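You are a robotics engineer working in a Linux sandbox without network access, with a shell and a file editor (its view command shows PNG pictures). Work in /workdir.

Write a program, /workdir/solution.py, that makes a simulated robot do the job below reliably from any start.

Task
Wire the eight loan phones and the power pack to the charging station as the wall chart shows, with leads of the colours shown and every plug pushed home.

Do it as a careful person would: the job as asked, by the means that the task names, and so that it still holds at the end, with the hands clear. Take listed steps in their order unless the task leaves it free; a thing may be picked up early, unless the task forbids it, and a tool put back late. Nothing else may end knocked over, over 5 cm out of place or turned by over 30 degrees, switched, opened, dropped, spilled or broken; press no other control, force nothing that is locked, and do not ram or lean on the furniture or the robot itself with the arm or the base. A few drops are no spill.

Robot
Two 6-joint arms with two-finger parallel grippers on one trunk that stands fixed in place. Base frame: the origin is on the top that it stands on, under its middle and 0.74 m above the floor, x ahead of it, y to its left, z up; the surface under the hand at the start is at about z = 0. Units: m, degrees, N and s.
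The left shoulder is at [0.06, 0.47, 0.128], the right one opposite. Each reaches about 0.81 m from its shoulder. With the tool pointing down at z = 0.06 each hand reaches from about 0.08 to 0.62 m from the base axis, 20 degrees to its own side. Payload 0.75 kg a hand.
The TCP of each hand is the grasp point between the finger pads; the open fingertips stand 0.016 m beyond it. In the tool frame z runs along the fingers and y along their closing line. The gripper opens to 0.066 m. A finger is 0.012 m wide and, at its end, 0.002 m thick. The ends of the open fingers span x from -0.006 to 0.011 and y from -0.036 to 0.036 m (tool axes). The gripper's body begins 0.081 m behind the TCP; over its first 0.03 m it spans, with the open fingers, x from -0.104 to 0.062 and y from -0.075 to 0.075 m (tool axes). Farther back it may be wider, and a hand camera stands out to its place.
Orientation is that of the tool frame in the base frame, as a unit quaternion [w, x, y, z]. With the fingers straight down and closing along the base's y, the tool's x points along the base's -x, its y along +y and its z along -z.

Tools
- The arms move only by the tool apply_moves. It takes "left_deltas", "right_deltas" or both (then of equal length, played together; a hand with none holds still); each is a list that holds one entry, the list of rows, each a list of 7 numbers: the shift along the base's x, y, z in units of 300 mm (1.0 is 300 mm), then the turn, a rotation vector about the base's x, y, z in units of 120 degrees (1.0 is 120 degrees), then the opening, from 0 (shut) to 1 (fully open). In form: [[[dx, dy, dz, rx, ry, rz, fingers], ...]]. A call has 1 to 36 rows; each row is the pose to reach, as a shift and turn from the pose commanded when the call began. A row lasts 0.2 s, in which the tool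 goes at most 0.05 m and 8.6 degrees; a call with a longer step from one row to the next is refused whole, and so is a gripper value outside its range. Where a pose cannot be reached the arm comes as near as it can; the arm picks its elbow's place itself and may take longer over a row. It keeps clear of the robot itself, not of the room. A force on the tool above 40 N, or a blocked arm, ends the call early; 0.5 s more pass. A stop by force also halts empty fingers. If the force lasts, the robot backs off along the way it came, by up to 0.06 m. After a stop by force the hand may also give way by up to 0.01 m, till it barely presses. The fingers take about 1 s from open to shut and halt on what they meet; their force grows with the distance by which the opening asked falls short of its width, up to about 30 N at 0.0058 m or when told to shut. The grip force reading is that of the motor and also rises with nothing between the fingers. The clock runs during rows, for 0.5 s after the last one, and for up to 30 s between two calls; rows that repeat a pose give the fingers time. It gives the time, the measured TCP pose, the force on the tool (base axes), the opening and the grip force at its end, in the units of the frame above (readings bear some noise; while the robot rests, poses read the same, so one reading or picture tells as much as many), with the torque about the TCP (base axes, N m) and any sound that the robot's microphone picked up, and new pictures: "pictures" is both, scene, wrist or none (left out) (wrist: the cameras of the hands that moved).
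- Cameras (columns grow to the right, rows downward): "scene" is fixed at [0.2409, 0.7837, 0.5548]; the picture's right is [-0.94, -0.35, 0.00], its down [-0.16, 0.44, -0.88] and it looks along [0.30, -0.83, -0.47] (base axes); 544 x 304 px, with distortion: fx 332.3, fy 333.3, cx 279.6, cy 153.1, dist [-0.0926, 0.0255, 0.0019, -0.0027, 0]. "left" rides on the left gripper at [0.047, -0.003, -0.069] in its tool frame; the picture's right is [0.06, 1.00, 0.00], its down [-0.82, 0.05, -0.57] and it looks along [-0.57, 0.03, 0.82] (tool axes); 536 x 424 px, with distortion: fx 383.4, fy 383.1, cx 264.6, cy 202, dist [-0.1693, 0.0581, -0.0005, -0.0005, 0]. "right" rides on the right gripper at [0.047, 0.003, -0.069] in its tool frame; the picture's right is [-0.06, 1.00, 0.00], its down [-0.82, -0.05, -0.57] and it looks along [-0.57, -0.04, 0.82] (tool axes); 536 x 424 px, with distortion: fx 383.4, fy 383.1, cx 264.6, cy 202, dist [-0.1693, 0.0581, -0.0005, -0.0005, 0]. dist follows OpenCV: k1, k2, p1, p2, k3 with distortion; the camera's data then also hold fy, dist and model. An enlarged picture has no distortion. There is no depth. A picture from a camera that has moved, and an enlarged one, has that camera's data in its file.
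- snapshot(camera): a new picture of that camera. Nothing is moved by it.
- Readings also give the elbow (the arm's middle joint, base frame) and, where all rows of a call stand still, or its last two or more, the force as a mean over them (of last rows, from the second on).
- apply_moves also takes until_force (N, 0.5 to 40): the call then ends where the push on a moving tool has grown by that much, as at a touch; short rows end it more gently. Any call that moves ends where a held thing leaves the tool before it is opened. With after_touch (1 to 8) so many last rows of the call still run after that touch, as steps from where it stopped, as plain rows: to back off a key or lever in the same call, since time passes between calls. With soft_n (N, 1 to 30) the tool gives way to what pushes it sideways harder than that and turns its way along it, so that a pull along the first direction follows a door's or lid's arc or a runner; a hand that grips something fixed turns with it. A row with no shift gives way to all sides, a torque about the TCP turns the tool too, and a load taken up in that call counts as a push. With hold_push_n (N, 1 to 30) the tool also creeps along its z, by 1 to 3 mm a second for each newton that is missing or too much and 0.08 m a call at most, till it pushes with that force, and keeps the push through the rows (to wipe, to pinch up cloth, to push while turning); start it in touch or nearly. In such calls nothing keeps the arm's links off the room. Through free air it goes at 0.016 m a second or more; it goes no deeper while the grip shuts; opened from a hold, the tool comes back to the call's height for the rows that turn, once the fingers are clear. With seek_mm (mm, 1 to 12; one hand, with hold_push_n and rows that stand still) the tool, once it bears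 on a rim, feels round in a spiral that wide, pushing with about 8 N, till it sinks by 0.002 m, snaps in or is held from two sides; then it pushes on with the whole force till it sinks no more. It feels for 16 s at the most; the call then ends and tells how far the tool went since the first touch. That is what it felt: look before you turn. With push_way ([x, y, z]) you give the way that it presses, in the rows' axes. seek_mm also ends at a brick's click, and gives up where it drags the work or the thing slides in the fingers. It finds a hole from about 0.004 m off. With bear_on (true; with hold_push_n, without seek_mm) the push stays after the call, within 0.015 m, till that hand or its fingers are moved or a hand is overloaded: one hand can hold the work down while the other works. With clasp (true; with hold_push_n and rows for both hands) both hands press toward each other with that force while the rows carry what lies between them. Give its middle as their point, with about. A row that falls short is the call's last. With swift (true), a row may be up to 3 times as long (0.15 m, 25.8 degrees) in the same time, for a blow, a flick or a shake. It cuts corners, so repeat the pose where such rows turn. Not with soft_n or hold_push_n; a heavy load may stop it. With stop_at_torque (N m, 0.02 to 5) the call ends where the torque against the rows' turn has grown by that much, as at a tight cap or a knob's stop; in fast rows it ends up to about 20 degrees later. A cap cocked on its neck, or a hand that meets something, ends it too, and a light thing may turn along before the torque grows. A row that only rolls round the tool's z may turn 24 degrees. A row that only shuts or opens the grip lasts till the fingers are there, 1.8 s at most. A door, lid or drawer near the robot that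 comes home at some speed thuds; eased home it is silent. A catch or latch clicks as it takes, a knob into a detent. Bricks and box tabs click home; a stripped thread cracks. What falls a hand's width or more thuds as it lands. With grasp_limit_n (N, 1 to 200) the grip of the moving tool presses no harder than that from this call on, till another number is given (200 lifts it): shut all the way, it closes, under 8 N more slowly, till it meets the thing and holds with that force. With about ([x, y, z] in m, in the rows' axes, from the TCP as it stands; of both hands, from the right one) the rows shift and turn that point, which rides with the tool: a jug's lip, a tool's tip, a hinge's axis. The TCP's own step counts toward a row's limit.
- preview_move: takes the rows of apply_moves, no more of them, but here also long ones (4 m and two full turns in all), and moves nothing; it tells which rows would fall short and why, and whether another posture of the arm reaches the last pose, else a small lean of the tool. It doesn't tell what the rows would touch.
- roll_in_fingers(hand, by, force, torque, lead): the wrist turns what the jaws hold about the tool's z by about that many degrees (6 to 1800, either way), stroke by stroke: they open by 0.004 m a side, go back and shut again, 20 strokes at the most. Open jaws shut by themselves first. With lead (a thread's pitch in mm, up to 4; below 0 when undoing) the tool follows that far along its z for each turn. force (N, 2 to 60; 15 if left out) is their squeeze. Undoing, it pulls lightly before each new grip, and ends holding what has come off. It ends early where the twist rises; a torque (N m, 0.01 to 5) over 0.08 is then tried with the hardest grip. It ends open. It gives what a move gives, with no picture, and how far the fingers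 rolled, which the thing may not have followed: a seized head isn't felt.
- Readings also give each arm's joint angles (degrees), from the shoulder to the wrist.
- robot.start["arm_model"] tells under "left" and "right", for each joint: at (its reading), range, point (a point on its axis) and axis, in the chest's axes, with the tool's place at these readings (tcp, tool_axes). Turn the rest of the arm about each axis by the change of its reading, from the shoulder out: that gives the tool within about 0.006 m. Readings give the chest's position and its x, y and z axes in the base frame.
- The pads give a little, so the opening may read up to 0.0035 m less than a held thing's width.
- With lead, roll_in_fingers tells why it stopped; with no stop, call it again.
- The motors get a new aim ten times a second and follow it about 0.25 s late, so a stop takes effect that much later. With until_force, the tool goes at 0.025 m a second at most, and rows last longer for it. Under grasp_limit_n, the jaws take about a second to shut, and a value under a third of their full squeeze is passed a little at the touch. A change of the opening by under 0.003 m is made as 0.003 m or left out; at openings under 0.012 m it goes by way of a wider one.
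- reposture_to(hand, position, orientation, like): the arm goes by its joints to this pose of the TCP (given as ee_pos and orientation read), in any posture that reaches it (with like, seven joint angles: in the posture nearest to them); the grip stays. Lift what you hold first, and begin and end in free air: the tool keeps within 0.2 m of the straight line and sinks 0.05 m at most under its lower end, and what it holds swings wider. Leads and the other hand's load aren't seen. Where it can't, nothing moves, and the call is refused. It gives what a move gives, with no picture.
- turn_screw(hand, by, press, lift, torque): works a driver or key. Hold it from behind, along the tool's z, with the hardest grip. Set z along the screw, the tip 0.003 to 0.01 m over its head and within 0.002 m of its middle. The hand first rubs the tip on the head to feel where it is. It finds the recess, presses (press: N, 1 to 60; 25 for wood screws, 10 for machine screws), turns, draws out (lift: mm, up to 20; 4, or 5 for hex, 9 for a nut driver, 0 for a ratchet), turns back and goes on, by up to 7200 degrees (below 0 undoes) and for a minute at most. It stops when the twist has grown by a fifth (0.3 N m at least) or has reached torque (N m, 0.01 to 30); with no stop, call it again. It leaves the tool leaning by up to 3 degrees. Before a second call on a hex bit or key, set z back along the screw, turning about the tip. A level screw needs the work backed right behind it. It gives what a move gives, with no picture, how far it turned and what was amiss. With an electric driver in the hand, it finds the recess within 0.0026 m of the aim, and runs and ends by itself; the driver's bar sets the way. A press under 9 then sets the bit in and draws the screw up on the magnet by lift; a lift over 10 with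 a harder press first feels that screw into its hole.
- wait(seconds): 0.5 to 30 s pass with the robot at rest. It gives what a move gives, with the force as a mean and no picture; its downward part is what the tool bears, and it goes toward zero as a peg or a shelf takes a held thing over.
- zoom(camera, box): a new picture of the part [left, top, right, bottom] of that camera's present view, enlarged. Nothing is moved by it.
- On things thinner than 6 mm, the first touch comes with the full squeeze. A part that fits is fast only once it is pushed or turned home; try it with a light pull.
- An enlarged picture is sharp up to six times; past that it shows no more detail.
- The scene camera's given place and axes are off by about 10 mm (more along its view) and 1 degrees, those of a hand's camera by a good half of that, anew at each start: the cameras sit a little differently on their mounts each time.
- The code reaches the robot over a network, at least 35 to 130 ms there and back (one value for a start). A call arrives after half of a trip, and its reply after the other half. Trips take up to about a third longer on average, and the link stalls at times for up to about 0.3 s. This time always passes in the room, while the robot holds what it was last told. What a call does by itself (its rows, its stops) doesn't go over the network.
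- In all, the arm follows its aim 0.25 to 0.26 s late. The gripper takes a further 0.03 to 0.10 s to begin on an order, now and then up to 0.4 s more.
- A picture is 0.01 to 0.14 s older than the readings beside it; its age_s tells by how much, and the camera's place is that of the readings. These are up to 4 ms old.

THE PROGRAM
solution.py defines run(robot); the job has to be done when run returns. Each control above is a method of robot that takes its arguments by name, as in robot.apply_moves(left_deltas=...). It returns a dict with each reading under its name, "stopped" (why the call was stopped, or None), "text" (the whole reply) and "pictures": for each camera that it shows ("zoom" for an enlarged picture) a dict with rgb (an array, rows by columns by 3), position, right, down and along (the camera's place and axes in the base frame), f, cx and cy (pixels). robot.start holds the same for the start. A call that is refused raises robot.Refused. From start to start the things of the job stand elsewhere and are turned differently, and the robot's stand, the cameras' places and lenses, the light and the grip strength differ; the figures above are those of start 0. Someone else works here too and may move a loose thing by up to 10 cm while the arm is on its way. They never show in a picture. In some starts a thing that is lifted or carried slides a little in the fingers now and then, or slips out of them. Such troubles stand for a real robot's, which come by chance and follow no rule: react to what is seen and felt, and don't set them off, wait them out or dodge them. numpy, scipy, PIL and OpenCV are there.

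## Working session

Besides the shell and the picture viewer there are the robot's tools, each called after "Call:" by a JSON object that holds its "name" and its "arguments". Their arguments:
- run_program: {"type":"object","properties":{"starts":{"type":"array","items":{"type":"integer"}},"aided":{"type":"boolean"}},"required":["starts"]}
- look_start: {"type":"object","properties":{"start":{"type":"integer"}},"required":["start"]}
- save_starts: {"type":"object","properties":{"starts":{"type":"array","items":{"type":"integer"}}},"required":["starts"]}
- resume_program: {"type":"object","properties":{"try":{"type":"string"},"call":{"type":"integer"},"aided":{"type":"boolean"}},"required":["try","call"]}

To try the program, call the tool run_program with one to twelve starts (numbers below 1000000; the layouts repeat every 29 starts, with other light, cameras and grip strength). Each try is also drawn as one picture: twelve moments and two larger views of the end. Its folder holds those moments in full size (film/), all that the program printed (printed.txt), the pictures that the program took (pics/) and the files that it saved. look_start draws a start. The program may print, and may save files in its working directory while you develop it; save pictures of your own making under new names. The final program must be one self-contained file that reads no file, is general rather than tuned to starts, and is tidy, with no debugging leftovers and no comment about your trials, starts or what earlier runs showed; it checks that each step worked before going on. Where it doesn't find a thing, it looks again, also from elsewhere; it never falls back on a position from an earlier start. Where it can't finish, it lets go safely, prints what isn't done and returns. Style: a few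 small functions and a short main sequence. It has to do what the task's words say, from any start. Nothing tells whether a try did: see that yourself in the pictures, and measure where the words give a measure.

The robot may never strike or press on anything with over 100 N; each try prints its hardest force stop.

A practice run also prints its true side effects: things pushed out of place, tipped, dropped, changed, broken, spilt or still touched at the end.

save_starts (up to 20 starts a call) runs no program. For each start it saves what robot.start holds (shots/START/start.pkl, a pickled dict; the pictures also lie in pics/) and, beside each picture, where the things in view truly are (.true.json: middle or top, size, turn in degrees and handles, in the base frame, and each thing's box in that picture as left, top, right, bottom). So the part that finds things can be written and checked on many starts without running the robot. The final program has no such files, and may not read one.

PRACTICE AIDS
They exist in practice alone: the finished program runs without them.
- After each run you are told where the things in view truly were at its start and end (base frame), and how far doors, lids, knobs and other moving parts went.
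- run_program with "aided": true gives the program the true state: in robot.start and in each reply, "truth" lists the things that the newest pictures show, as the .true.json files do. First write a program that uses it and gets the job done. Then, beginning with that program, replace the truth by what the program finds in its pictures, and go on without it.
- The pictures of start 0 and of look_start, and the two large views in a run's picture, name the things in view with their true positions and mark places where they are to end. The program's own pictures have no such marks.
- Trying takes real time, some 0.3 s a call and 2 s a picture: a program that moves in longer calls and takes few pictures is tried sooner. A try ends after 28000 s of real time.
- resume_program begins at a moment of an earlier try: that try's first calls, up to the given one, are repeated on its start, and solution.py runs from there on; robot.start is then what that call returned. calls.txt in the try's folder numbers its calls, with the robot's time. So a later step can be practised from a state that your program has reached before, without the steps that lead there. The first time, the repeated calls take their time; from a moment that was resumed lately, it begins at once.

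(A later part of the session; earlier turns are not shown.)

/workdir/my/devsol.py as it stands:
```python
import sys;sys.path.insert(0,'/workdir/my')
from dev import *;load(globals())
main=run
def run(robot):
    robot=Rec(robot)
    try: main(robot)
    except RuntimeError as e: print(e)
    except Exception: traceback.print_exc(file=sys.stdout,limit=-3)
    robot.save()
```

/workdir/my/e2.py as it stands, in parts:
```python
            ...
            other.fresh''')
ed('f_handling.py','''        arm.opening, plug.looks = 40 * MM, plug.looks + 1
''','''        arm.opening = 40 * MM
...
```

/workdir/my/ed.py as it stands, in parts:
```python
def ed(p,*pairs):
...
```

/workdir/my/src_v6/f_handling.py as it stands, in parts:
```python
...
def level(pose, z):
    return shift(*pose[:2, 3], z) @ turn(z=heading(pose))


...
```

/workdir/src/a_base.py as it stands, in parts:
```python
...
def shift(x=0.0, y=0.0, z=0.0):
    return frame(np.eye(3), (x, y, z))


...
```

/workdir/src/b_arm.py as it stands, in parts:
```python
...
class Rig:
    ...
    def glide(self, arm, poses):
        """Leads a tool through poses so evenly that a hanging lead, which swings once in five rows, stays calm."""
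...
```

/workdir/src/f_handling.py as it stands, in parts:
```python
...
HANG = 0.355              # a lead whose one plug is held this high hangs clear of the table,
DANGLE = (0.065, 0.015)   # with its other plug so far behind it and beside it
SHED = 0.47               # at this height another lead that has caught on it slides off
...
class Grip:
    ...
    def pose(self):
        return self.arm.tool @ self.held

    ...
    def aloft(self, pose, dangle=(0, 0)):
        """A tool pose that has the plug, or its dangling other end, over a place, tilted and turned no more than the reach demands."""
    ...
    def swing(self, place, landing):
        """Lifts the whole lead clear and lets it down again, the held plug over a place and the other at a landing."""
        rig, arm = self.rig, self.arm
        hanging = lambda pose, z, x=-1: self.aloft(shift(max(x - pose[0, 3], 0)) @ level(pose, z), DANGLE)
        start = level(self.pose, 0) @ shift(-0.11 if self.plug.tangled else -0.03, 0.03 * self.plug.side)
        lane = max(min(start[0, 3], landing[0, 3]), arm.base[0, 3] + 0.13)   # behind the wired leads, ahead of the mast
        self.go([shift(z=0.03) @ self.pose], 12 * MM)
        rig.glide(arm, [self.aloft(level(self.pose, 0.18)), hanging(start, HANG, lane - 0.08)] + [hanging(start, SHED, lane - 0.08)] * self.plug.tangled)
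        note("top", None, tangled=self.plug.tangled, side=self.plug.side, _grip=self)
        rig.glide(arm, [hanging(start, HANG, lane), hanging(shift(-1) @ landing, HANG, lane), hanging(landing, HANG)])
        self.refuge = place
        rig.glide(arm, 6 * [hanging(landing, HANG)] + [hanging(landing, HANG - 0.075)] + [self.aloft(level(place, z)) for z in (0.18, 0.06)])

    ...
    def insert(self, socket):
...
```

```bash
cd /workdir; cat src/d_plugs.py src/e_table.py; cat my/dev.py; cat my/s.sh my/mk.sh
```

```text
# ---------------------------------------------------------------- plugs
# A plug's frame: origin on its axis where the metal pin leaves the body, x along the pin.

class Kind:
    """A plug's shape: the sizes of its body and pin and the radius of the body's edges, in millimetres."""

    def __init__(self, name, body, pin, radius):
        self.name, self.body, self.pin, self.radius = name, np.array(body) * MM, np.array(pin) * MM, radius * MM
        signs = np.array(list(itertools.product((-1, 1), repeat=3)))
        ways = np.array([way / norm(way) for way in itertools.product(range(4), repeat=3) if max(way) == 3])
        corners = signs[:, None] * (self.body / 2 + radius * MM * (ways - 1))
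        self.middle = np.array([-self.body[0] / 2, 0, 0])
        self.solid = corners.reshape(-1, 3) + self.middle


WIDE = Kind("wide", (24.9, 15.95, 8.8), (9, 12, 4.5), 1.8)
NARROW = Kind("narrow", (23, 12.45, 7.25), (6.6, 8.3, 2.5), 1.8)
BARREL = Kind("barrel", (25.6, 10.1, 10.1), (10, 5.5, 5.5), 4)


def tone(rgb, colour):
    """An image in which leads of this colour are lighter than all around them."""
    r, g, b = np.moveaxis(rgb, -1, 0)
    return {"red": r - g, "white": np.minimum(g, b), "black": -60 * np.log(r + g + b + 15)}[colour]


def outline(view, pose, kind, gripped=False, count=100):
    """Points of a plug's body along its outline in a view, but for what the fingers cover, and the normals there."""
    pixels = view.project(carry(pose, kind.solid))
    hull = cv2.convexHull(pixels.astype("f"), returnPoints=False).ravel()
    hull = np.r_[hull, hull[0]]
    sides = np.diff(pixels[hull], axis=0)
    run = np.r_[0, norm(sides, axis=1).cumsum()]
    at = (np.arange(count) + 0.5) * run[-1] / count
    points, sides = np.array([np.interp(at, run, c) for c in kind.solid[hull].T]).T, sides[np.searchsorted(run, at) - 1]
    bare = ~(gripped & (abs(points - kind.middle)[:, 0] < kind.body[0] / 2 - kind.radius - 0.7 * MM))
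    return points[bare], (sides[:, ::-1] * (1, -1) / norm(sides, axis=1)[:, None])[bare]


def fit_outline(view, colour, kind, prior, sigma, reach, gripped=False):
    """Moves a plug's pose, by up to reach millimetres, till its outline lies on a view's sharp edges.

    Also gives the share of the outline that does."""
    unit = view.focal[0] * MM / norm(prior[:3, 3] - view.pose[:3, 3])   # pixels to the millimetre
    blur = lambda width: cv2.GaussianBlur(tone(view.rgb, colour), (0, 0), width * unit)
    coarse, fine = [np.dstack(np.gradient(blur(0.8) - blur(width))[::-1]) * unit for width in (0.3, 0.15)]
    slides = np.dstack(grid((2 * reach, 2 * reach), 0.4)).reshape(-1, 2)

    def slide(pose):
        points, normals = outline(view, pose, kind, gripped)
        pixels = view.project(carry(pose, points)) + unit * slides[:, None]
        scores = np.sqrt(np.clip((sample(coarse, pixels) * normals).sum(2), 0, 40)).mean(1)
        return scores.max(), points, pixels[scores.argmax()]

    def settle(tilt):
        score, points, pixels = max((slide(prior @ turn(y=tilt * sigma[4], z=yaw * sigma[5])) for yaw in range(-2, 3)), key=FIRST)
        x = solve(lambda x: (view.project(carry(prior @ twist(x), points)) - pixels).ravel() / unit, np.zeros(6), sigma, [9, 9])[0]
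        for span in 1.5, 1, 0.6:
            points, normals = outline(view, prior @ twist(x), kind, gripped)
            pixels, steps = view.project(carry(prior @ twist(x), points)), np.arange(-span, span, 0.02)
            fall = (sample(fine, pixels[:, None] + unit * steps[:, None] * normals[:, None]) * normals[:, None]).sum(2)
            fall = ndimage.gaussian_filter1d(fall, 4, axis=1)
            fall = abs(fall) if colour == "black" else fall   # shadows and fingers can be darker still
            found, sharp = steps[fall.argmax(1)], (fall.max(1) > 15) & view.inside(pixels, span * unit)
            miss = lambda x: (((view.project(carry(prior @ twist(x), points)) - pixels) * normals).sum(1) / unit - found) * sharp / 0.12
            x = solve(miss, x, sigma, span * np.array([3, 2, 1.5]))[0]
        share = (sharp & (abs(miss(x)) < 2)).mean()
        return share * score * (1 - 0.01 * norm(x / sigma) ** 2), prior @ twist(x), share

    return max(map(settle, range(-3, 4)), key=FIRST)[1:]


# ---------------------------------------------------------------- leads on the table

KINDS = {"red": (WIDE, NARROW), "white": (WIDE, NARROW), "black": (BARREL,)}
LEAD, STEP = 0.36, 5 * MM   # a lead's length, and the steps in which its cable is traced
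FRONT, NECK = 11, -17   # other spots than its rear end at which a plug can be gripped, in millimetres ahead of that


@dataclasses.dataclass(eq=False)
class Plug:
    """A loose plug."""
    colour: str
    kind: Kind
    pose: np.ndarray
    cable: tuple = ()        # poses along its cable, as far as that shows
    tangled: bool = True     # the cable may lie on or under another
    crowding: float = 0.0    # square millimetres of other things on it and close beside it
    spots: tuple = (0,)      # where to grip it, the roomiest first
    flaws: int = 0           # in how many ways it does not quite look like a plug
    tries: int = 0           # how often a hand has reached for it
    checked: bool = False    # its kind is known from a close look
    fresh: bool = True       # no lead has been lifted since it was last seen
    settled: bool = False    # it lay there before the lead in hand was laid out

    @property
    def middle(self):
        return carry(self.pose, self.kind.middle)[:2]

    @property
    def doubts(self):
        return self.flaws + self.tries + (len(self.cable) < 8)

    @property
    def side(self):
        """To which side of this plug the cable curls: 1 is left, -1 right."""
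        turned = sum(heading(inv(a) @ b) for a, b in itertools.pairwise(self.cable))
        if abs(turned) > 2 and (self.kind is BARREL or not self.tangled):
            return 1 if turned < 0 else -1
        return 1 if self.kind is NARROW else -1

    def distance(self, pose):
        return norm((self.pose - pose)[:2, 3])

    def like(self, other):
        x, y = (inv(self.pose) @ other.pose @ shift(-0.012))[:2, 3] / MM + (12, 0)
        return self.colour == other.colour and np.hypot(x / 15, y / 7) < 1 and self.pose[:3, 0] @ other.pose[:3, 0] > 0.9


@functools.cache
def footprint(kind, yaw):
    """A plug's body and the start of its cable from above, one cell to the millimetre."""
    (u, v), (length, width, _) = grid((70, 70), 1), kind.body / MM
    x, y = u * np.cos(yaw) + v * np.sin(yaw), v * np.cos(yaw) - u * np.sin(yaw)
    inside = lambda x, length, width: np.clip(length / 2 - abs(x), 0, 1) * np.clip(width / 2 - abs(y), 0, 1)
    return np.float32(inside(x, length, width) + inside(x + length / 2 + 9, 20, 4.5))


class Table:
    """What was last seen on the table: the loose plugs, and maps with one cell to the millimetre."""

    MIDDLE, SIZE = shift(-0.15, 0), (0.6, 1.12)

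    def __init__(self):
        blank = np.zeros(grid(self.SIZE, MM)[0].shape, "f")
        self.plugs, self.known, self.taken, self.shares = [], blank, blank, {colour: blank.copy() for colour in KINDS}
        self.tried = []   # the plugs that a hand has reached for in vain
        self.origin = np.array(blank.shape[::-1]) // 2 - self.MIDDLE[:2, 3] / MM

    def cell(self, points):
        return points[..., :2] / MM + self.origin

    def patch(self, image, pose, x, y):
        """A map's cells within ranges, in millimetres, of a pose's x and y."""
        u, v = np.meshgrid(np.arange(*x), np.arange(*y))
        return sample(image, self.cell(carry(pose, np.dstack([u, v, 0 * u]) * MM)))

    def match(self, shares, colour):
        """The plugs whose footprints show in the maps."""
        votes = np.pad(shares[colour] + np.minimum(sum(shares.values()), 1) - 1, 35, constant_values=-1)
        rows, cols = 2 * np.array(np.nonzero(cv2.blur(shares[colour], (13, 13))[::2, ::2] > 0.5))
        trials = list(itertools.product(KINDS[colour], np.arange(-180, 180, 6) * DEG))
        shapes = np.array([footprint(*trial) for trial in trials])
        windows = np.lib.stride_tricks.sliding_window_view(votes, (71, 71), writeable=True)
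        while (scores := np.tensordot(windows[rows, cols], shapes, ((1, 2), (1, 2)))).max(initial=0) > 130:
            at, best = np.unravel_index(scores.argmax(), scores.shape)
            (kind, yaw), (x, y) = trials[best], ((cols[at], rows[at]) - self.origin) * MM
            yield Plug(colour, kind, shift(x, y, kind.body[2] / 2) @ turn(z=yaw) @ shift(*-kind.middle))
            windows[rows[at], cols[at]][ndimage.binary_dilation(shapes[best])] = -0.5
            way = (cols - cols[at] + 1j * (rows - rows[at])) * np.exp(-1j * yaw)
            left = (np.hypot(way.real / 28, way.imag / 11) > 1) & (scores.max(1) > 130)
            rows, cols = rows[left], cols[left]

    def trace(self, colour, pose):
        """Poses, a step apart, along the cable that leaves a plug, as far as it shows."""
        image, yaws = self.shares[colour] + np.minimum(self.taken, 1), np.linspace(-0.7, 0.7, 15)
        rays = np.array([carry(turn(z=yaw), list(itertools.product(range(2, 15), (-1, 0, 1), [0]))) for yaw in yaws]) * MM
        cable = [level(pose, 0) @ turn(z=np.pi) @ shift(0.03)]
        while len(cable) * STEP < LEAD - 0.06:
            scores = sample(image, self.cell(carry(cable[-1], rays))).mean(1) - 0.4 * abs(yaws)
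            if scores.max() < 0.4:
                break
            cable.append(cable[-1] @ turn(z=yaws[scores.argmax()]) @ shift(STEP))
        return cable

    def touched(self, pose, reach):
        """Whether something lies beside a cable at a pose on it, within so many millimetres."""
        return max(self.patch(self.taken, pose, (-2, 3), (5.5 * way, reach * way, way)).sum() for way in (1, -1)) > 5

    def measure(self, plug, shares, view):
        """Tells a plug's kind by its width, and how crowded it lies."""
        own, taken = shares[plug.colour], sum(shares.values())
        width = np.median(sum(np.minimum.accumulate(self.patch(own, plug.pose, (-19, -5), (0.5 * way, 14 * way, way))).sum(0) for way in (1, -1)))
        slanted = np.ptp(carry(inv(plug.pose), view.at_height(carry(plug.pose, NARROW.solid), 6 * MM))[:, 1]) / MM
        if plug.kind is not BARREL:   # a red plug's flanks show as well as its top
            plug.kind = WIDE if width > (5.6 + 0.7 * slanted if plug.colour == "red" else 13.7) else NARROW
        side = plug.kind.body[1] / MM / 2
        beside = lambda x, side: sum(self.patch(taken, plug.pose, x, (way * (side + 2.5), way * (side + 9), way)).sum() for way in (1, -1))
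        plug.flaws = int(width < 2 * side - 2)
        plug.crowding = beside((-26, 2), side) + self.patch(taken - own, plug.pose, (-26, 2), (2 - side, side - 2)).sum()
        if plug.crowding > 60 or beside((-29, -15), side + 1) > 15:
            plug.spots = sorted((0, FRONT, NECK), key=lambda x: beside((x - 23, x - 9), 1 if x == NECK else side - 1) + 35 * (x != 0))

    def update(self, view, solids):
        """Takes in a view from above, but for what the solids and other bulky dark things hide."""
        rgb = view.flat(view.rgb, self.MIDDLE @ shift(z=6 * MM), self.SIZE, MM)
        ground = np.percentile(view.rgb, 70, axis=(0, 1))
        bulky = ndimage.distance_transform_edt(rgb[..., 0] < 0.53 * ground[0]) > 12
        seen = np.float32(ndimage.distance_transform_edt(~bulky) > 15)
        for solid in solids:
            cv2.fillConvexPoly(seen, cv2.convexHull(np.int32(self.cell(view.at_height(solid, 6 * MM)))), 0)
        rgb[seen == 0] = ground
        shares = {colour: share * seen for colour, share in colour_shares(rgb, 0.5).items()}
        self.shares = {colour: np.where(seen, shares[colour], self.shares[colour]) for colour in KINDS}
        self.known, self.taken = np.maximum(self.known, seen), sum(self.shares.values())
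        shown = lambda plug, margin: self.patch(seen, plug.pose, (-32 - margin, margin), (-7 - margin, 8 + margin)).mean()
        found = [plug for colour in KINDS for plug in self.match(shares, colour) if shown(plug, 0) > 0.8]
        self.plugs = [old for old in self.plugs if shown(old, 0) < 0.9 or any(map(old.like, found))]
        for plug in found:
            self.measure(plug, shares, view)
            plug.flaws += int(shown(plug, 3) < 1)
            old = next(filter(plug.like, self.plugs), None)
            if old is None:
                plug.tries = max((old.tries for old in self.tried if old.colour == plug.colour and norm(old.middle - plug.middle) < 9 * MM), default=0)
                self.plugs.append(plug)
            else:
                old.fresh = True
                if not old.checked and plug.flaws <= old.flaws:
                    old.kind, old.pose, old.crowding, old.spots, old.flaws = plug.kind, plug.pose, plug.crowding, plug.spots, plug.flaws
        for plug in self.plugs:
            plug.cable = self.trace(plug.colour, plug.pose)
            plug.tangled = len(plug.cable) < 45 or any(self.touched(pose, 8) for pose in plug.cable[2:54])
        note("table", view, _plugs=[(p.colour, p.kind.name, p.pose, p.doubts) for p in self.plugs], _cables=[(p.cable, p.tangled, p.side) for p in self.plugs])

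    def mate(self, plug):
        """The plug that is most likely at the other end of a plug's lead."""
        end = plug.cable[-1] if len(plug.cable) > 50 else plug.cable[0] @ shift(0, -0.04 * plug.side)
        others = [other for other in self.plugs if other.colour == plug.colour and other is not plug]
        return min(others, default=None, key=lambda other: norm((other.cable[0] - end)[:2, 3]))

    def lift(self, plug):
        """Forgets the lead of a plug that is taken off the table."""
        share = self.shares[plug.colour]
        parts = np.float32(ndimage.label(cv2.dilate(share, np.ones((7, 7))) > 0.5)[0])
        share[parts == self.patch(parts, plug.pose, (-16, -8), (-2, 3)).max()] = 0
        self.plugs, self.taken = [other for other in self.plugs if other is not plug], sum(self.shares.values())
        self.tried = [other for other in self.tried if other.distance(plug.pose) > 0.07]
        for other in self.plugs:
            other.fresh = False

    def clutter(self, poses):
        """How much a lead would lie on, were it laid down with its left plug at each pose."""
        taken = self.taken + 1 - self.known
        behind = taken - 0.985 * (1 - self.known)
        return np.array([10 * self.patch(taken, pose, (-35, 15), (-22, 23)).sum() + 6 * self.patch(taken, pose, (-50, 5), (-78, -22)).sum()
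                         + 3 * self.patch(behind, pose, (-190, -35), (-45, 25)).sum() for pose in poses])
import sys,glob,pickle,time,os,traceback
import numpy as np
def load(g,files=None):
    for f in files or sorted(glob.glob('/workdir/src/*.py')):
        exec(compile(open(f).read(),f,'exec'),g)
    send=g['Rig'].send
    def logged(self,aims,**k):
        before={a:(a.q,a.aim) for a in aims};ok=send(self,aims,**k)
        if CUR.get('robot'):
            with open('joints.pkl','ab') as f:
                for a in aims: pickle.dump(dict(arm=a.name,q0=before[a][0],aim0=before[a][1],aims=np.array(aims[a]),q=a.q,strain=a.strain,ok=ok,J=a.jacobian(a.q)[1],sag=a.sag(a.q),who=[x.name for x in traceback.extract_stack()[-4:-1]],n=len(CUR['robot'].log)-1+CUR.get('n0',0),k=k),f)
        return ok
    g['Rig'].send=logged
    np.set_printoptions(precision=2,suppress=True,linewidth=200)
class Rec:
    """records all calls"""
    def __init__(s,robot): s.r=robot;s.start=robot.start;s.Refused=robot.Refused;s.log=[('start',{},robot.start)];s.t0=time.time();CUR['robot']=s
    def __getattr__(s,n):
        def f(**k):
            if len(s.log)>CUR.get('calls',1100): raise RuntimeError('too many calls')
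            t=time.time();r=getattr(s.r,n)(**k);r["real"]=time.time()-t;s.log.append((n,k,{a:b for a,b in r.items() if a!='pictures'}))
            odd=[l for l in r['text'].split('\n') if not l.startswith(('left_','right_','chest','time_s','left joints','right joints','stops so far','hardest press')) and 'times; it has' not in l and l.strip() and l.strip()!='taken']
            if odd: note('   reply',None,text=' | '.join(odd)[:300])
            return r
        return f
    def save(s):
        pickle.dump(s.log,open('log.pkl','wb'));print('real',round(time.time()-s.t0),'cpu',round(time.process_time()))
class Replay:
    class Refused(Exception): pass
    def __init__(s,f): s.log=pickle.load(open(f,'rb'));s.start=s.log[0][2];s.i=0
    def __getattr__(s,n):
        def f(**k):
            s.i+=1;assert s.log[s.i][0]==n,(s.i,n,s.log[s.i][0]);return s.log[s.i][2]
        return f
def keep(views,name='views.pkl',**more):
    pickle.dump(dict(views=[dict(v.__dict__,arm=v.arm.name,rgb=v.rgb.astype('uint8'),grey=None) for v in views],**more),open(name,'wb'))
def freeze(rig,name='state.pkl',**more):
    arms=[]
    for a in rig.arms:
        d=dict(a.__dict__)
        d['sight']={k:v for k,v in d['sight'].__dict__.items() if k in('focal','centre','lens')}
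        arms.append(d)
    n=len(rig.robot.log)-1+getattr(rig,'n0',0)
    pickle.dump(dict(arms=arms,n=n,**more),open(name,'wb'))
def thaw(g,robot,d,name='state.pkl'):
    st=pickle.load(open(f'/workdir/runs/{d}/{name}','rb'))
    rig=g['Rig'].__new__(g['Rig']);rig.robot=robot;rig.heard=set();rig.n0=CUR['n0']=st['n'];arms=[]
    for x in st['arms']:
        a=g['Arm'].__new__(g['Arm']);a.__dict__.update(x);arms.append(a)
        v=g['View'].__new__(g['View']);v.__dict__.update(a.sight);v.grey=np.zeros((424,536));a.sight=v
    rig.arms=rig.left,rig.right=tuple(arms)
    return rig,st
NOTES=[];U=np.repeat([.001,np.pi/180],3);CUR={}
def note(what,view=None,**k):
    r=CUR.get('robot');n=len(r.log)-1+CUR.get('n0',0) if r else 0
    t=next((x[2]['time_s'] for x in r.log[::-1] if 'time_s' in x[2]),0) if r else 0
    if what=='top':
        grip=k.pop('_grip');k['z']=round(grip.pose[2,3]*1000)
    if what=='checkpoint':
        job=k.pop('_job');T=job.table;k['call']=n
        freeze(job.rig,f'state{n}.pkl',chart=[(i+1,int(l.second.name[-1]),l.first.colour) for i,l in enumerate(job.links[:8])],sockets=[(x.filled,x.pose) for l in job.links for x in (l.first,l.second)],
               plugs=[dict(p.__dict__,kind=p.kind.name) for p in T.plugs],known=T.known.astype(bool),shares={c:(x*255).astype('B') for c,x in T.shares.items()})
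    v=None if view is None or not r else dict(view.__dict__,arm=view.arm.name,rgb=view.rgb.astype('uint8'),grey=None)
    if r:
        with open('notes.pkl','ab') as f: pickle.dump(dict(k,what=what,view=v,n=n,time=t),f)
        with open('out.txt','a') as f: print('%d %.0fs'%(n,t),what,*[f'{a}={np.round(b,2) if isinstance(b,(float,np.floating)) else b}' for a,b in k.items() if not a.startswith('_') and np.size(b)<13] ,file=f) if True else 0
    if what=='TROUBLE':
        CUR['troubles']=CUR.get('troubles',0)+1
        if CUR['troubles']>=CUR.get("limit",12): raise RuntimeError('too many troubles')

def scene(robot,box=(230,60,470,250),what='scene'):
    r=robot.zoom(camera='scene',box=list(box))
    class V: pass
    v=V();v.rgb=r['pictures']['zoom']['rgb'];v.arm=V();v.arm.name='scene';note(what,v)

def resume(g,robot,d,n):
    rig,st=thaw(g,robot,d,f'state{n}.pkl');job=g['Job'](rig,st['chart'],st['sockets'][-1][1]);T=job.table
    for x,(f,p) in zip([x for l in job.links for x in (l.first,l.second)],st['sockets']): x.filled,x.home,x.pose=f,f,p
    T.plugs=[g['Plug'](**dict(p,kind=g[p['kind'].upper()])) for p in st['plugs']];T.known=st['known'].astype('f');T.shares={c:x/np.float32(255) for c,x in st['shares'].items()}
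    T.taken=sum(T.shares.values())
    for p in T.plugs: p.cable=T.trace(p.colour,p.pose)
    return job

def resume_at(g,robot,d,n):
    c=max(x for x in [int(f[5:-4]) for f in os.listdir('/workdir/runs/'+d) if f.startswith('state')] if x<=n)
    rig,st=thaw(g,robot,d,f'state{c}.pkl');rig.n0=CUR['n0']=n;job=g['Job'](rig,st['chart'],st['sockets'][-1][1])
    for x,(f,p) in zip([x for l in job.links for x in (l.first,l.second)],st['sockets']): x.filled,x.home,x.pose=f,f,p
    for l in open(f'/workdir/runs/{d}/out.txt'):
        if 'SEATED' in l and c<=int(l.split()[0])<=n:
            for x in job.sockets:
                if l.strip().endswith('name='+x.name): x.filled=x.home=True
    f=open(f'/workdir/runs/{d}/joints.pkl','rb')
    for a in rig.arms: a.read(robot.start)
    while True:
        try: j=pickle.load(f)
        except EOFError: break
        if j['n']>n: break
        a=getattr(rig,j['arm']);a.aim=j['aims'][-1] if j['ok'] else j['q']+j['strain']
    for a in rig.arms: a.opening=min(a.width,.066)
    return job
#!/bin/bash
for d in /workdir/runs/$1*; do echo -n "== $(basename $d | sed 's/.*start//'): "; grep "${2:-TROUBLE\|pop\|REGRIP\|RESEAT\|UNPLUG\|thud}" $d/out.txt | sed 's/ [0-9]*s / /; s/TROUBLE //; s/\([0-9]\)\.[0-9]*/\1/g; s/  */ /g; s/colour=//; s/kind=//; s/text=//; s/name=//; s/the phone in //; s/reply heard: //; s/ plug lies where one was seen//; s/the plug had to be laid down again/relay/; s/a move was cut short/cut/; s/the plug has shifted in the fingers/shifted/; s/the plug did not go into/not in/' | cut -c1-${3:-45} | head -${4:-40} | tr '\n' ';'; echo; done
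#!/bin/bash
# mk.sh DIR call [nlinks] [extra python line]
cat > /workdir/solution.py <<F
import sys;sys.path.insert(0,'/workdir/my')
from dev import *;load(globals())
def run(robot):
    robot=Rec(robot)
    try:
        job=resume_at(globals(),robot,'$1',$2)
        for l in job.pending()[${3:-9}:]: l.tries=99
        Job.inspect=lambda s:s.rig.heard.discard('pop')
        ${4:-pass}
        job.wire()
    except Exception: traceback.print_exc(file=sys.stdout,limit=-3)
    robot.save()
F
```

```bash
cd /workdir/my; cat > /tmp/e.py <<'E'
import sys;sys.path.insert(0,'/workdir/my')
from ed import ed
ed('f_handling.py',
"""        hanging = lambda pose, z, x=-1: self.aloft(shift(max(x - pose[0, 3], 0)) @ level(pose, z), DANGLE)
""","""        hanging = lambda pose, z: self.aloft(level(pose, z), DANGLE)
        ahead = lambda pose, x: shift(max(x - pose[0, 3], 0)) @ pose
""",
"""        rig.glide(arm, [self.aloft(level(self.pose, 0.18)), hanging(start, HANG, lane - 0.08)] + [hanging(start, SHED, lane - 0.08)] * self.plug.tangled)
""","""        rig.glide(arm, [self.aloft(level(self.pose, 0.18))] + [hanging(ahead(start, lane - 0.08), z) for z in (HANG, SHED)[:1 + self.plug.tangled]])
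""",
"""        rig.glide(arm, [hanging(start, HANG, lane), hanging(shift(-1) @ landing, HANG, lane), hanging(landing, HANG)])
""","""        rig.glide(arm, [hanging(pose, HANG) for pose in (ahead(start, lane), shift(lane - landing[0, 3]) @ landing, landing)])
""")
E
python /tmp/e.py; python lint.py; cp devsol.py ../solution.py
```

```text
attrs? {'random': 154, 'as_matrix': 264, 'Refused': 347, 'as_rotvec': 41, 'start': 342}
unused ['LABEL', 'SOCKET', 'VOLTS']
```

Call:
{"name": "run_program", "arguments": {"starts": [14,8,25,23,22,1,26,11,9,3,0,7]}}

```text
start 14: the program ran to its end; ended at 1040 s after 549 calls; force stops 2, the hardest at 40 N; side effects: none; picture: runs/045_start14/film.png
truly, at the start (base frame, m): white lead middle [0.265, 0.375, 0.002]; wide plug middle [0.359, 0.38, 0.004], turned -100.0 degrees; narrow plug middle [0.353, 0.34, 0.004], turned -100.0 degrees; red lead middle [0.246, 0.244, 0.003]; wide plug middle [0.338, 0.277, 0.004], turned -78.0 degrees; narrow plug middle [0.335, 0.247, 0.004], turned -73.0 degrees; white lead middle [0.239, 0.197, 0.003]; wide plug middle [0.333, 0.195, 0.004], turned -102.0 degrees; narrow plug middle [0.327, 0.162, 0.004], turned -100.0 degrees; red lead middle [0.276, 0.097, 0.002]; wide plug middle [0.368, 0.124, 0.004], turned -86.0 degrees; narrow plug middle [0.37, 0.084, 0.004], turned -86.0 degrees; red lead middle [0.276, 0.012, 0.002]; wide plug middle [0.364, 0.048, 0.004], turned -80.0 degrees; narrow plug middle [0.371, 0.009, 0.004], turned -80.0 degrees; white lead middle [0.256, -0.056, 0.002]
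truly, at the end (base frame, m): white lead middle [0.356, 0.26, 0.022]; wide plug middle [0.405, 0.312, 0.028], turned -88.0 degrees; narrow plug middle [0.459, 0.246, 0.067], turned -88.0 degrees; red lead middle [0.363, 0.058, 0.022]; narrow plug middle [0.466, 0.042, 0.067], turned -88.0 degrees; white lead middle [0.359, 0.192, 0.022]; wide plug middle [0.409, 0.244, 0.028], turned -87.0 degrees; narrow plug middle [0.462, 0.179, 0.067], turned -88.0 degrees; red lead middle [0.366, 0.1, 0.037]; red lead middle [0.362, 0.257, 0.039]; wide plug middle [0.412, 0.176, 0.028], turned -88.0 degrees; narrow plug middle [0.457, 0.313, 0.067], turned -88.0 degrees; white lead middle [0.371, -0.147, 0.023]; wide plug middle [0.421, -0.096, 0.028], turned -88.0 degrees; narrow plug middle [0.474, -0.162, 0.067], turned -88.0 degrees; white lead middle [0.374, -0.084, 0.04]
All leads are wired and their plugs are home.
real 2921 cpu 99

start 8: the program ran to its end; ended at 1223 s after 653 calls; force stops 2, the hardest at 40 N; side effects: none; picture: runs/045_start8/film.png
truly, at the start (base frame, m): white lead middle [0.188, 0.223, 0.002]; wide plug middle [0.251, 0.294, 0.004], turned -54.0 degrees; narrow plug middle [0.274, 0.262, 0.004], turned -54.0 degrees; red lead middle [0.258, 0.186, 0.004]; wide plug middle [0.344, 0.226, 0.004], turned -76.0 degrees; narrow plug middle [0.354, 0.187, 0.004], turned -80.0 degrees; white lead middle [0.261, 0.149, 0.002]; wide plug middle [0.36, 0.144, 0.004], turned -102.0 degrees; narrow plug middle [0.338, 0.106, 0.004], turned -100.0 degrees; red lead middle [0.248, 0.045, 0.002]; wide plug middle [0.34, 0.069, 0.004], turned -87.0 degrees; narrow plug middle [0.342, 0.029, 0.004], turned -87.0 degrees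; red lead middle [0.239, -0.021, 0.002]; wide plug middle [0.331, -0.002, 0.004], turned -89.0 degrees; narrow plug middle [0.332, -0.037, 0.004], turned -92.0 degrees; white lead middle [0.206, -0.021, 0.005]
truly, at the end (base frame, m): white lead middle [0.345, 0.214, 0.022]; wide plug middle [0.396, 0.265, 0.028], turned -91.0 degrees; narrow plug middle [0.448, 0.197, 0.067], turned -89.0 degrees; red lead middle [0.347, 0.012, 0.023]; wide plug middle [0.4, 0.061, 0.028], turned -89.0 degrees; narrow plug middle [0.451, -0.007, 0.067], turned -89.0 degrees; white lead middle [0.352, -0.194, 0.023]; wide plug middle [0.403, -0.144, 0.028], turned -89.0 degrees; narrow plug middle [0.454, -0.211, 0.068], turned -90.0 degrees; red lead middle [0.355, -0.127, 0.025]; wide plug middle [0.402, -0.076, 0.028], turned -90.0 degrees; narrow plug middle [0.453, -0.142, 0.067], turned -89.0 degrees; red lead middle [0.35, 0.211, 0.039]; wide plug middle [0.398, 0.129, 0.028], turned -90.0 degrees; narrow plug middle [0.446, 0.265, 0.067], turned -89.0 degrees; white lead middle [0.357, -0.129, 0.037]
All leads are wired and their plugs are home.
real 3273 cpu 119

start 25: the program ran to its end; ended at 1076 s after 539 calls; force stops 4, the hardest at 40 N; side effects: none; picture: runs/045_start25/film.png
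truly, at the start (base frame, m): white lead middle [0.261, 0.277, 0.002]; wide plug middle [0.356, 0.286, 0.004], turned -97.0 degrees; narrow plug middle [0.35, 0.246, 0.004], turned -97.0 degrees; red lead middle [0.306, 0.189, 0.002]; wide plug middle [0.401, 0.191, 0.004], turned -101.0 degrees; narrow plug middle [0.393, 0.152, 0.004], turned -101.0 degrees; white lead middle [0.304, 0.079, 0.002]; wide plug middle [0.393, 0.114, 0.004], turned -81.0 degrees; narrow plug middle [0.399, 0.075, 0.004], turned -81.0 degrees; red lead middle [0.287, 0.007, 0.002]; wide plug middle [0.381, 0.024, 0.004], turned -92.0 degrees; narrow plug middle [0.379, -0.016, 0.004], turned -92.0 degrees; red lead middle [0.262, -0.058, 0.003]; wide plug middle [0.358, -0.052, 0.004], turned -94.0 degrees; narrow plug middle [0.351, -0.068, 0.004], turned -83.0 degrees; white lead middle [0.263, -0.11, 0.003]
truly, at the end (base frame, m): white lead middle [0.378, 0.162, 0.023]; wide plug middle [0.43, 0.213, 0.028], turned -88.0 degrees; narrow plug middle [0.482, 0.147, 0.067], turned -88.0 degrees; red lead middle [0.385, 0.159, 0.038]; wide plug middle [0.434, 0.078, 0.028], turned -89.0 degrees; narrow plug middle [0.48, 0.214, 0.067], turned -88.0 degrees; white lead middle [0.381, 0.094, 0.023]; wide plug middle [0.432, 0.145, 0.028], turned -87.0 degrees; narrow plug middle [0.484, 0.08, 0.067], turned -88.0 degrees; red lead middle [0.386, -0.042, 0.024]; wide plug middle [0.436, 0.01, 0.028], turned -88.0 degrees; narrow plug middle [0.488, -0.057, 0.067], turned -88.0 degrees; red lead middle [0.387, -0.001, 0.037]; wide plug middle [0.438, -0.058, 0.028], turned -89.0 degrees; narrow plug middle [0.486, 0.011, 0.067], turned -88.0 degrees; white lead middle [0.392,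 -0.246, 0.023]
All leads are wired and their plugs are home.
real 3033 cpu 106

start 23: the program ran to its end; ended at 1008 s after 542 calls; force stops 4, the hardest at 40 N; side effects: none; picture: runs/045_start23/film.png
truly, at the start (base frame, m): white lead middle [0.235, 0.346, 0.002]; wide plug middle [0.33, 0.347, 0.004], turned -102.0 degrees; narrow plug middle [0.322, 0.308, 0.004], turned -102.0 degrees; red lead middle [0.243, 0.214, 0.002]; wide plug middle [0.338, 0.222, 0.004], turned -97.0 degrees; narrow plug middle [0.333, 0.183, 0.004], turned -97.0 degrees; white lead middle [0.264, 0.113, 0.002]; wide plug middle [0.355, 0.141, 0.004], turned -85.0 degrees; narrow plug middle [0.358, 0.101, 0.004], turned -85.0 degrees; red lead middle [0.233, 0.049, 0.002]; wide plug middle [0.326, 0.07, 0.004], turned -90.0 degrees; narrow plug middle [0.326, 0.03, 0.004], turned -90.0 degrees; red lead middle [0.194, -0.025, 0.002]; wide plug middle [0.286, -0.002, 0.004], turned -88.0 degrees; narrow plug middle [0.287, -0.042, 0.004], turned -88.0 degrees; white lead middle [0.231, -0.103, 0.002]
truly, at the end (base frame, m): white lead middle [0.331, 0.209, 0.022]; wide plug middle [0.383, 0.259, 0.028], turned -90.0 degrees; narrow plug middle [0.433, 0.191, 0.067], turned -90.0 degrees; red lead middle [0.331, 0.007, 0.022]; wide plug middle [0.384, 0.055, 0.028], turned -90.0 degrees; narrow plug middle [0.435, -0.013, 0.067], turned -90.0 degrees; white lead middle [0.332, 0.141, 0.022]; wide plug middle [0.383, 0.191, 0.028], turned -90.0 degrees; narrow plug middle [0.434, 0.123, 0.067], turned -90.0 degrees; red lead middle [0.335, 0.048, 0.038]; wide plug middle [0.384, -0.013, 0.028], turned -90.0 degrees; narrow plug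 middle [0.434, 0.056, 0.067], turned -90.0 degrees; red lead middle [0.336, 0.206, 0.039]; wide plug middle [0.384, 0.123, 0.028], turned -90.0 degrees; narrow plug middle [0.433, 0.259, 0.067], turned -89.0 degrees; white lead middle [0.334, -0.199, 0.023]
All leads are wired and their plugs are home.
real 2946 cpu 100

start 22: the program ran to its end; ended at 1385 s after 744 calls; force stops 0; side effects: none; picture: runs/045_start22/film.png
truly, at the start (base frame, m): white lead middle [0.117, 0.304, 0.002]; wide plug middle [0.205, 0.339, 0.004], turned -80.0 degrees; red lead middle [0.11, 0.189, 0.002]; wide plug middle [0.199, 0.221, 0.004], turned -82.0 degrees; white lead middle [0.068, 0.08, 0.003]; wide plug middle [0.162, 0.094, 0.004], turned -94.0 degrees; red lead middle [0.133, 0.049, 0.002]; wide plug middle [0.226, 0.07, 0.004], turned -90.0 degrees; red lead middle [0.129, -0.017, 0.002]; white lead middle [0.133, -0.102, 0.002]; wide plug middle [0.226, -0.082, 0.004], turned -90.0 degrees; white lead middle [0.111, -0.18, 0.002]; wide plug middle [0.203, -0.158, 0.004], turned -89.0 degrees; red lead middle [0.111, -0.249, 0.002]; wide plug middle [0.206, -0.237, 0.004], turned -95.0 degrees; black lead middle [0.056, -0.327, 0.002]
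truly, at the end (base frame, m): white lead middle [0.205, 0.207, 0.022]; red lead middle [0.211, 0.005, 0.022]; white lead middle [0.208, 0.138, 0.022]; red lead middle [0.21, 0.204, 0.039]; red lead middle [0.214, -0.13, 0.022]; white lead middle [0.222, -0.136, 0.038]; wide plug middle [0.271, -0.217, 0.028], turned -88.0 degrees; narrow plug middle [0.317, -0.08, 0.067], turned -88.0 degrees; white lead middle [0.22, -0.201, 0.023]; narrow plug middle [0.321, -0.215, 0.068], turned -88.0 degrees; red lead middle [0.214, 0.046, 0.037]; black lead middle [0.056, -0.327, 0.002]; power pack middle [0.36, -0.38, 0.048], turned -88.0 degrees; loan phone middle [0.403, -0.213, 0.068], turned -88.0 degrees; address label middle [0.161, 0.66, 0.075], turned -90.0 degrees; loan phone middle [0.401, -0.145, 0.068], turned -88.0 degrees
too many troubles
real 3638 cpu 150

start 1: the program ran to its end; ended at 1030 s after 544 calls; force stops 0; side effects: none; picture: runs/045_start1/film.png
truly, at the start (base frame, m): white lead middle [0.169, 0.268, 0.002]; wide plug middle [0.263, 0.28, 0.004], turned -96.0 degrees; narrow plug middle [0.259, 0.24, 0.004], turned -96.0 degrees; red lead middle [0.261, 0.214, 0.002]; wide plug middle [0.334, 0.277, 0.004], turned -84.0 degrees; narrow plug middle [0.337, 0.238, 0.004], turned -84.0 degrees; white lead middle [0.211, 0.125, 0.002]; wide plug middle [0.303, 0.15, 0.004], turned -88.0 degrees; narrow plug middle [0.304, 0.11, 0.004], turned -88.0 degrees; red lead middle [0.229, 0.057, 0.002]; wide plug middle [0.324, 0.066, 0.004], turned -97.0 degrees; narrow plug middle [0.319, 0.026, 0.004], turned -97.0 degrees; red lead middle [0.25, -0.033, 0.002]; wide plug middle [0.343, -0.012, 0.004], turned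 -90.0 degrees; narrow plug middle [0.343, -0.052, 0.004], turned -90.0 degrees; white lead middle [0.243, -0.109, 0.002]
truly, at the end (base frame, m): white lead middle [0.32, 0.209, 0.023]; wide plug middle [0.369, 0.262, 0.028], turned -88.0 degrees; red lead middle [0.354, -0.026, 0.026]; wide plug middle [0.38, 0.057, 0.028], turned -86.0 degrees; narrow plug middle [0.434, -0.007, 0.067], turned -87.0 degrees; white lead middle [0.342, -0.198, 0.023]; wide plug middle [0.391, -0.147, 0.028], turned -87.0 degrees; narrow plug middle [0.445, -0.211, 0.067], turned -88.0 degrees; red lead middle [0.331, 0.047, 0.041]; wide plug middle [0.384, -0.01, 0.028], turned -87.0 degrees; narrow plug middle [0.431, 0.06, 0.067], turned -87.0 degrees; red lead middle [0.326, 0.207, 0.04]; wide plug middle [0.377, 0.126, 0.028], turned -88.0 degrees; narrow plug middle [0.42, 0.264, 0.067], turned -87.0 degrees; white lead middle [0.323, 0.144, 0.023]; wide plug middle [0.374, 0.193, 0.028], turned -87.0 degrees
All leads are wired and their plugs are home.
real 2905 cpu 98

start 26: the program ran to its end; ended at 1599 s after 926 calls; force stops 1, the hardest at 40 N; side effects: none; picture: runs/045_start26/film.png
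truly, at the start (base frame, m): white lead middle [0.176, 0.264, 0.002]; wide plug middle [0.26, 0.307, 0.004], turned -75.0 degrees; narrow plug middle [0.27, 0.269, 0.004], turned -75.0 degrees; red lead middle [0.111, 0.199, 0.002]; wide plug middle [0.203, 0.224, 0.004], turned -87.0 degrees; narrow plug middle [0.204, 0.184, 0.004], turned -87.0 degrees; white lead middle [0.15, 0.105, 0.003]; wide plug middle [0.24, 0.146, 0.004], turned -75.0 degrees; red lead middle [0.129, 0.054, 0.003]; wide plug middle [0.219, 0.063, 0.005], turned -97.0 degrees; narrow plug middle [0.223, 0.031, 0.004], turned -94.0 degrees; red lead middle [0.141, -0.019, 0.002]; wide plug middle [0.234, 0.0, 0.004], turned -91.0 degrees; narrow plug middle [0.233, -0.04, 0.004], turned -91.0 degrees; white lead middle [0.107, -0.11, 0.003]; wide plug middle [0.199, -0.088, 0.005], turned -90.0 degrees
truly, at the end (base frame, m): white lead middle [0.256, 0.211, 0.022]; wide plug middle [0.308, 0.261, 0.028], turned -92.0 degrees; red lead middle [0.253, 0.009, 0.022]; white lead middle [0.255, 0.145, 0.022]; wide plug middle [0.308, 0.193, 0.028], turned -90.0 degrees; red lead middle [0.258, 0.051, 0.036]; wide plug middle [0.305, -0.011, 0.028], turned -91.0 degrees; red lead middle [0.262, 0.21, 0.038]; wide plug middle [0.307, 0.126, 0.028], turned -92.0 degrees; white lead middle [0.258, -0.131, 0.037]; wide plug middle [0.302, -0.215, 0.028], turned -91.0 degrees; white lead middle [0.25, -0.195, 0.023]; wide plug middle [0.303, -0.147, 0.028], turned -91.0 degrees; narrow plug middle [0.352, -0.215, 0.067], turned -91.0 degrees; red lead middle [0.253, -0.129, 0.023]; wide plug middle [0.304, -0.079, 0.028], turned -91.0 degrees
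Not wired: DC IN to the power pack.
real 4204 cpu 170

start 11: the program ran to its end; ended at 1152 s after 575 calls; force stops 1, the hardest at 40 N; side effects: none; picture: runs/045_start11/film.png
truly, at the start (base frame, m): white lead middle [0.23, 0.376, 0.002]; wide plug middle [0.322, 0.349, 0.004], turned -119.0 degrees; narrow plug middle [0.302, 0.314, 0.004], turned -119.0 degrees; red lead middle [0.221, 0.242, 0.004]; wide plug middle [0.313, 0.273, 0.004], turned -82.0 degrees; narrow plug middle [0.313, 0.235, 0.004], turned -86.0 degrees; white lead middle [0.217, 0.19, 0.004]; wide plug middle [0.307, 0.196, 0.005], turned -101.0 degrees; narrow plug middle [0.309, 0.154, 0.004], turned -101.0 degrees; red lead middle [0.217, 0.103, 0.002]; wide plug middle [0.311, 0.118, 0.004], turned -94.0 degrees; narrow plug middle [0.308, 0.078, 0.004], turned -94.0 degrees; red lead middle [0.227, 0.016, 0.002]; wide plug middle [0.319, 0.044, 0.004], turned -86.0 degrees; narrow plug middle [0.321, 0.004, 0.004], turned -86.0 degrees; white lead middle [0.212, -0.064, 0.002]
truly, at the end (base frame, m): white lead middle [0.331, 0.268, 0.022]; wide plug middle [0.385, 0.316, 0.028], turned -93.0 degrees; red lead middle [0.33, 0.106, 0.029]; wide plug middle [0.372, 0.045, 0.028], turned -93.0 degrees; narrow plug middle [0.426, 0.11, 0.067], turned -93.0 degrees; white lead middle [0.328, 0.201, 0.022]; wide plug middle [0.382, 0.248, 0.028], turned -93.0 degrees; red lead middle [0.321, 0.065, 0.022]; red lead middle [0.336, 0.265, 0.038]; wide plug middle [0.379, 0.18, 0.028], turned -93.0 degrees; narrow plug middle [0.435, 0.313, 0.067], turned -92.0 degrees; white lead middle [0.313, -0.138, 0.023]; wide plug middle [0.366, -0.092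, 0.028], turned -93.0 degrees; narrow plug middle [0.413, -0.162, 0.068], turned -93.0 degrees; white lead middle [0.321, -0.075, 0.038]; wide plug middle [0.363, -0.159, 0.028], turned -94.0 degrees
All leads are wired and their plugs are home.
real 3252 cpu 114

start 9: the program ran to its end; ended at 1127 s after 586 calls; force stops 6, the hardest at 40 N; side effects: none; picture: runs/045_start9/film.png
truly, at the start (base frame, m): white lead middle [0.216, 0.281, 0.004]; wide plug middle [0.3, 0.321, 0.004], turned -78.0 degrees; narrow plug middle [0.311, 0.293, 0.004], turned -74.0 degrees; red lead middle [0.269, 0.251, 0.002]; wide plug middle [0.363, 0.266, 0.004], turned -93.0 degrees; narrow plug middle [0.361, 0.226, 0.004], turned -93.0 degrees; white lead middle [0.249, 0.137, 0.002]; wide plug middle [0.335, 0.177, 0.004], turned -77.0 degrees; narrow plug middle [0.343, 0.138, 0.004], turned -77.0 degrees; red lead middle [0.19, 0.068, 0.002]; wide plug middle [0.284, 0.085, 0.004], turned -92.0 degrees; narrow plug middle [0.282, 0.045, 0.004], turned -92.0 degrees; red lead middle [0.277, -0.051, 0.002]; wide plug middle [0.343, 0.013, 0.004], turned -64.0 degrees; narrow plug middle [0.371, -0.021, 0.004], turned -61.0 degrees; white lead middle [0.231, -0.075, 0.003]
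truly, at the end (base frame, m): white lead middle [0.372, 0.222, 0.022]; wide plug middle [0.427, 0.269, 0.028], turned -94.0 degrees; narrow plug middle [0.474, 0.198, 0.067], turned -93.0 degrees; red lead middle [0.361, 0.021, 0.022]; wide plug middle [0.417, 0.066, 0.028], turned -93.0 degrees; narrow plug middle [0.463, -0.005, 0.067], turned -93.0 degrees; white lead middle [0.353, -0.185, 0.023]; wide plug middle [0.406, -0.138, 0.028], turned -93.0 degrees; narrow plug middle [0.453, -0.209, 0.068], turned -94.0 degrees; red lead middle [0.367, 0.061, 0.04]; wide plug middle [0.413, -0.002, 0.028], turned -93.0 degrees; narrow plug middle [0.467, 0.063, 0.067], turned -93.0 degrees; red lead middle [0.379, 0.22, 0.037]; wide plug middle [0.42, 0.134, 0.028], turned -95.0 degrees; narrow plug middle [0.478, 0.266, 0.067], turned -93.0 degrees; white lead middle [0.368, 0.156, 0.023]
All leads are wired and their plugs are home.
real 3212 cpu 102

start 3: the program ran to its end; ended at 977 s after 504 calls; force stops 4, the hardest at 40 N; side effects: none; picture: runs/045_start3/film.png
truly, at the start (base frame, m): white lead middle [0.381, 0.43, 0.002]; wide plug middle [0.476, 0.43, 0.004], turned -102.0 degrees; narrow plug middle [0.467, 0.391, 0.004], turned -102.0 degrees; red lead middle [0.324, 0.291, 0.002]; wide plug middle [0.415, 0.318, 0.004], turned -86.0 degrees; narrow plug middle [0.418, 0.278, 0.004], turned -86.0 degrees; white lead middle [0.255, 0.218, 0.002]; wide plug middle [0.35, 0.209, 0.004], turned -108.0 degrees; narrow plug middle [0.337, 0.171, 0.004], turned -108.0 degrees; red lead middle [0.312, 0.116, 0.002]; wide plug middle [0.407, 0.121, 0.004], turned -99.0 degrees; narrow plug middle [0.4, 0.081, 0.004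], turned -99.0 degrees; red lead middle [0.232, 0.041, 0.002]; wide plug middle [0.325, 0.057, 0.004], turned -93.0 degrees; narrow plug middle [0.323, 0.017, 0.004], turned -93.0 degrees; white lead middle [0.236, -0.055, 0.002]
truly, at the end (base frame, m): white lead middle [0.402, 0.265, 0.022]; wide plug middle [0.453, 0.316, 0.028], turned -89.0 degrees; narrow plug middle [0.505, 0.248, 0.067], turned -89.0 degrees; red lead middle [0.404, 0.062, 0.022]; wide plug middle [0.456, 0.112, 0.028], turned -89.0 degrees; narrow plug middle [0.507, 0.044, 0.067], turned -89.0 degrees; white lead middle [0.404, 0.197, 0.022]; wide plug middle [0.454, 0.248, 0.028], turned -88.0 degrees; narrow plug middle [0.506, 0.181, 0.067], turned -89.0 degrees; red lead middle [0.409, 0.105, 0.037]; wide plug middle [0.457, 0.044, 0.028], turned -89.0 degrees; narrow plug middle [0.506, 0.113, 0.067], turned -89.0 degrees; red lead middle [0.407, 0.263, 0.039]; wide plug middle [0.455, 0.181, 0.028], turned -91.0 degrees; narrow plug middle [0.504, 0.316, 0.067], turned -89.0 degrees; white lead middle [0.409, -0.148, 0.025]
All leads are wired and their plugs are home.
real 2710 cpu 99

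start 0: the program ran to its end; ended at 969 s after 507 calls; force stops 0; side effects: none; picture: runs/045_start0/film.png
truly, at the start (base frame, m): white lead middle [0.19, 0.214, 0.002]; wide plug middle [0.28, 0.245, 0.004], turned -83.0 degrees; narrow plug middle [0.284, 0.206, 0.004], turned -83.0 degrees; red lead middle [0.275, 0.217, 0.006]; wide plug middle [0.367, 0.234, 0.004], turned -91.0 degrees; narrow plug middle [0.366, 0.194, 0.004], turned -91.0 degrees; white lead middle [0.256, 0.091, 0.002]; wide plug middle [0.333, 0.146, 0.004], turned -67.0 degrees; narrow plug middle [0.349, 0.11, 0.004], turned -67.0 degrees; red lead middle [0.26, 0.034, 0.002]; wide plug middle [0.35, 0.066, 0.004], turned -83.0 degrees; narrow plug middle [0.354, 0.026, 0.004], turned -83.0 degrees; red lead middle [0.247, -0.038, 0.002]; wide plug middle [0.339, -0.01, 0.004], turned -86.0 degrees; narrow plug middle [0.341, -0.05, 0.004], turned -86.0 degrees; white lead middle [0.291, -0.106, 0.002]
truly, at the end (base frame, m): white lead middle [0.388, 0.148, 0.023]; wide plug middle [0.441, 0.197, 0.028], turned -91.0 degrees; narrow plug middle [0.489, 0.128, 0.067], turned -92.0 degrees; red lead middle [0.398, 0.211, 0.041]; wide plug middle [0.439, 0.129, 0.028], turned -92.0 degrees; narrow plug middle [0.493, 0.263, 0.067], turned -91.0 degrees; white lead middle [0.388, 0.219, 0.023]; wide plug middle [0.443, 0.265, 0.028], turned -93.0 degrees; narrow plug middle [0.491, 0.196, 0.067], turned -92.0 degrees; red lead middle [0.388, 0.01, 0.023]; wide plug middle [0.437, 0.061, 0.028], turned -92.0 degrees; narrow plug middle [0.486, -0.009, 0.067], turned -92.0 degrees; red lead middle [0.386, 0.055, 0.045]; wide plug middle [0.434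, -0.007, 0.028], turned -94.0 degrees; narrow plug middle [0.487, 0.06, 0.067], turned -92.0 degrees; white lead middle [0.379, -0.191, 0.023]
All leads are wired and their plugs are home.
real 2662 cpu 90

start 7: the program ran to its end; ended at 1159 s after 612 calls; force stops 4, the hardest at 40 N; side effects: none; picture: runs/045_start7/film.png
truly, at the start (base frame, m): white lead middle [0.106, 0.316, 0.002]; wide plug middle [0.196, 0.356, 0.004], turned -74.0 degrees; narrow plug middle [0.198, 0.313, 0.004], turned -77.0 degrees; red lead middle [0.133, 0.251, 0.002]; wide plug middle [0.224, 0.275, 0.004], turned -86.0 degrees; narrow plug middle [0.227, 0.239, 0.004], turned -88.0 degrees; white lead middle [0.155, 0.188, 0.002]; wide plug middle [0.249, 0.203, 0.004], turned -93.0 degrees; narrow plug middle [0.247, 0.163, 0.004], turned -93.0 degrees; red lead middle [0.169, 0.174, 0.005]; wide plug middle [0.26, 0.156, 0.011], turned -115.0 degrees; narrow plug middle [0.254, 0.137, 0.004], turned -102.0 degrees; red lead middle [0.201, 0.1, 0.002]; wide plug middle [0.295, 0.081, 0.004], turned -112.0 degrees; narrow plug middle [0.278, 0.045, 0.004], turned -113.0 degrees; white lead middle [0.167, -0.03, 0.002]
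truly, at the end (base frame, m): white lead middle [0.285, 0.273, 0.022]; wide plug middle [0.34, 0.321, 0.028], turned -92.0 degrees; narrow plug middle [0.387, 0.251, 0.067], turned -92.0 degrees; red lead middle [0.29, 0.269, 0.039]; wide plug middle [0.335, 0.185, 0.028], turned -92.0 degrees; narrow plug middle [0.39, 0.318, 0.067], turned -92.0 degrees; white lead middle [0.273, -0.136, 0.023]; wide plug middle [0.326, -0.087, 0.028], turned -92.0 degrees; narrow plug middle [0.374, -0.157, 0.068], turned -92.0 degrees; red lead middle [0.278, 0.07, 0.022]; wide plug middle [0.333, 0.117, 0.028], turned -92.0 degrees; narrow plug middle [0.38, 0.047, 0.067], turned -92.0 degrees; red lead middle [0.284, 0.111, 0.037]; wide plug middle [0.33, 0.049, 0.028], turned -92.0 degrees; narrow plug middle [0.383, 0.115, 0.067], turned -92.0 degrees; white lead middle [0.284, 0.204, 0.022]
All leads are wired and their plugs are home.
real 3354 cpu 112
```

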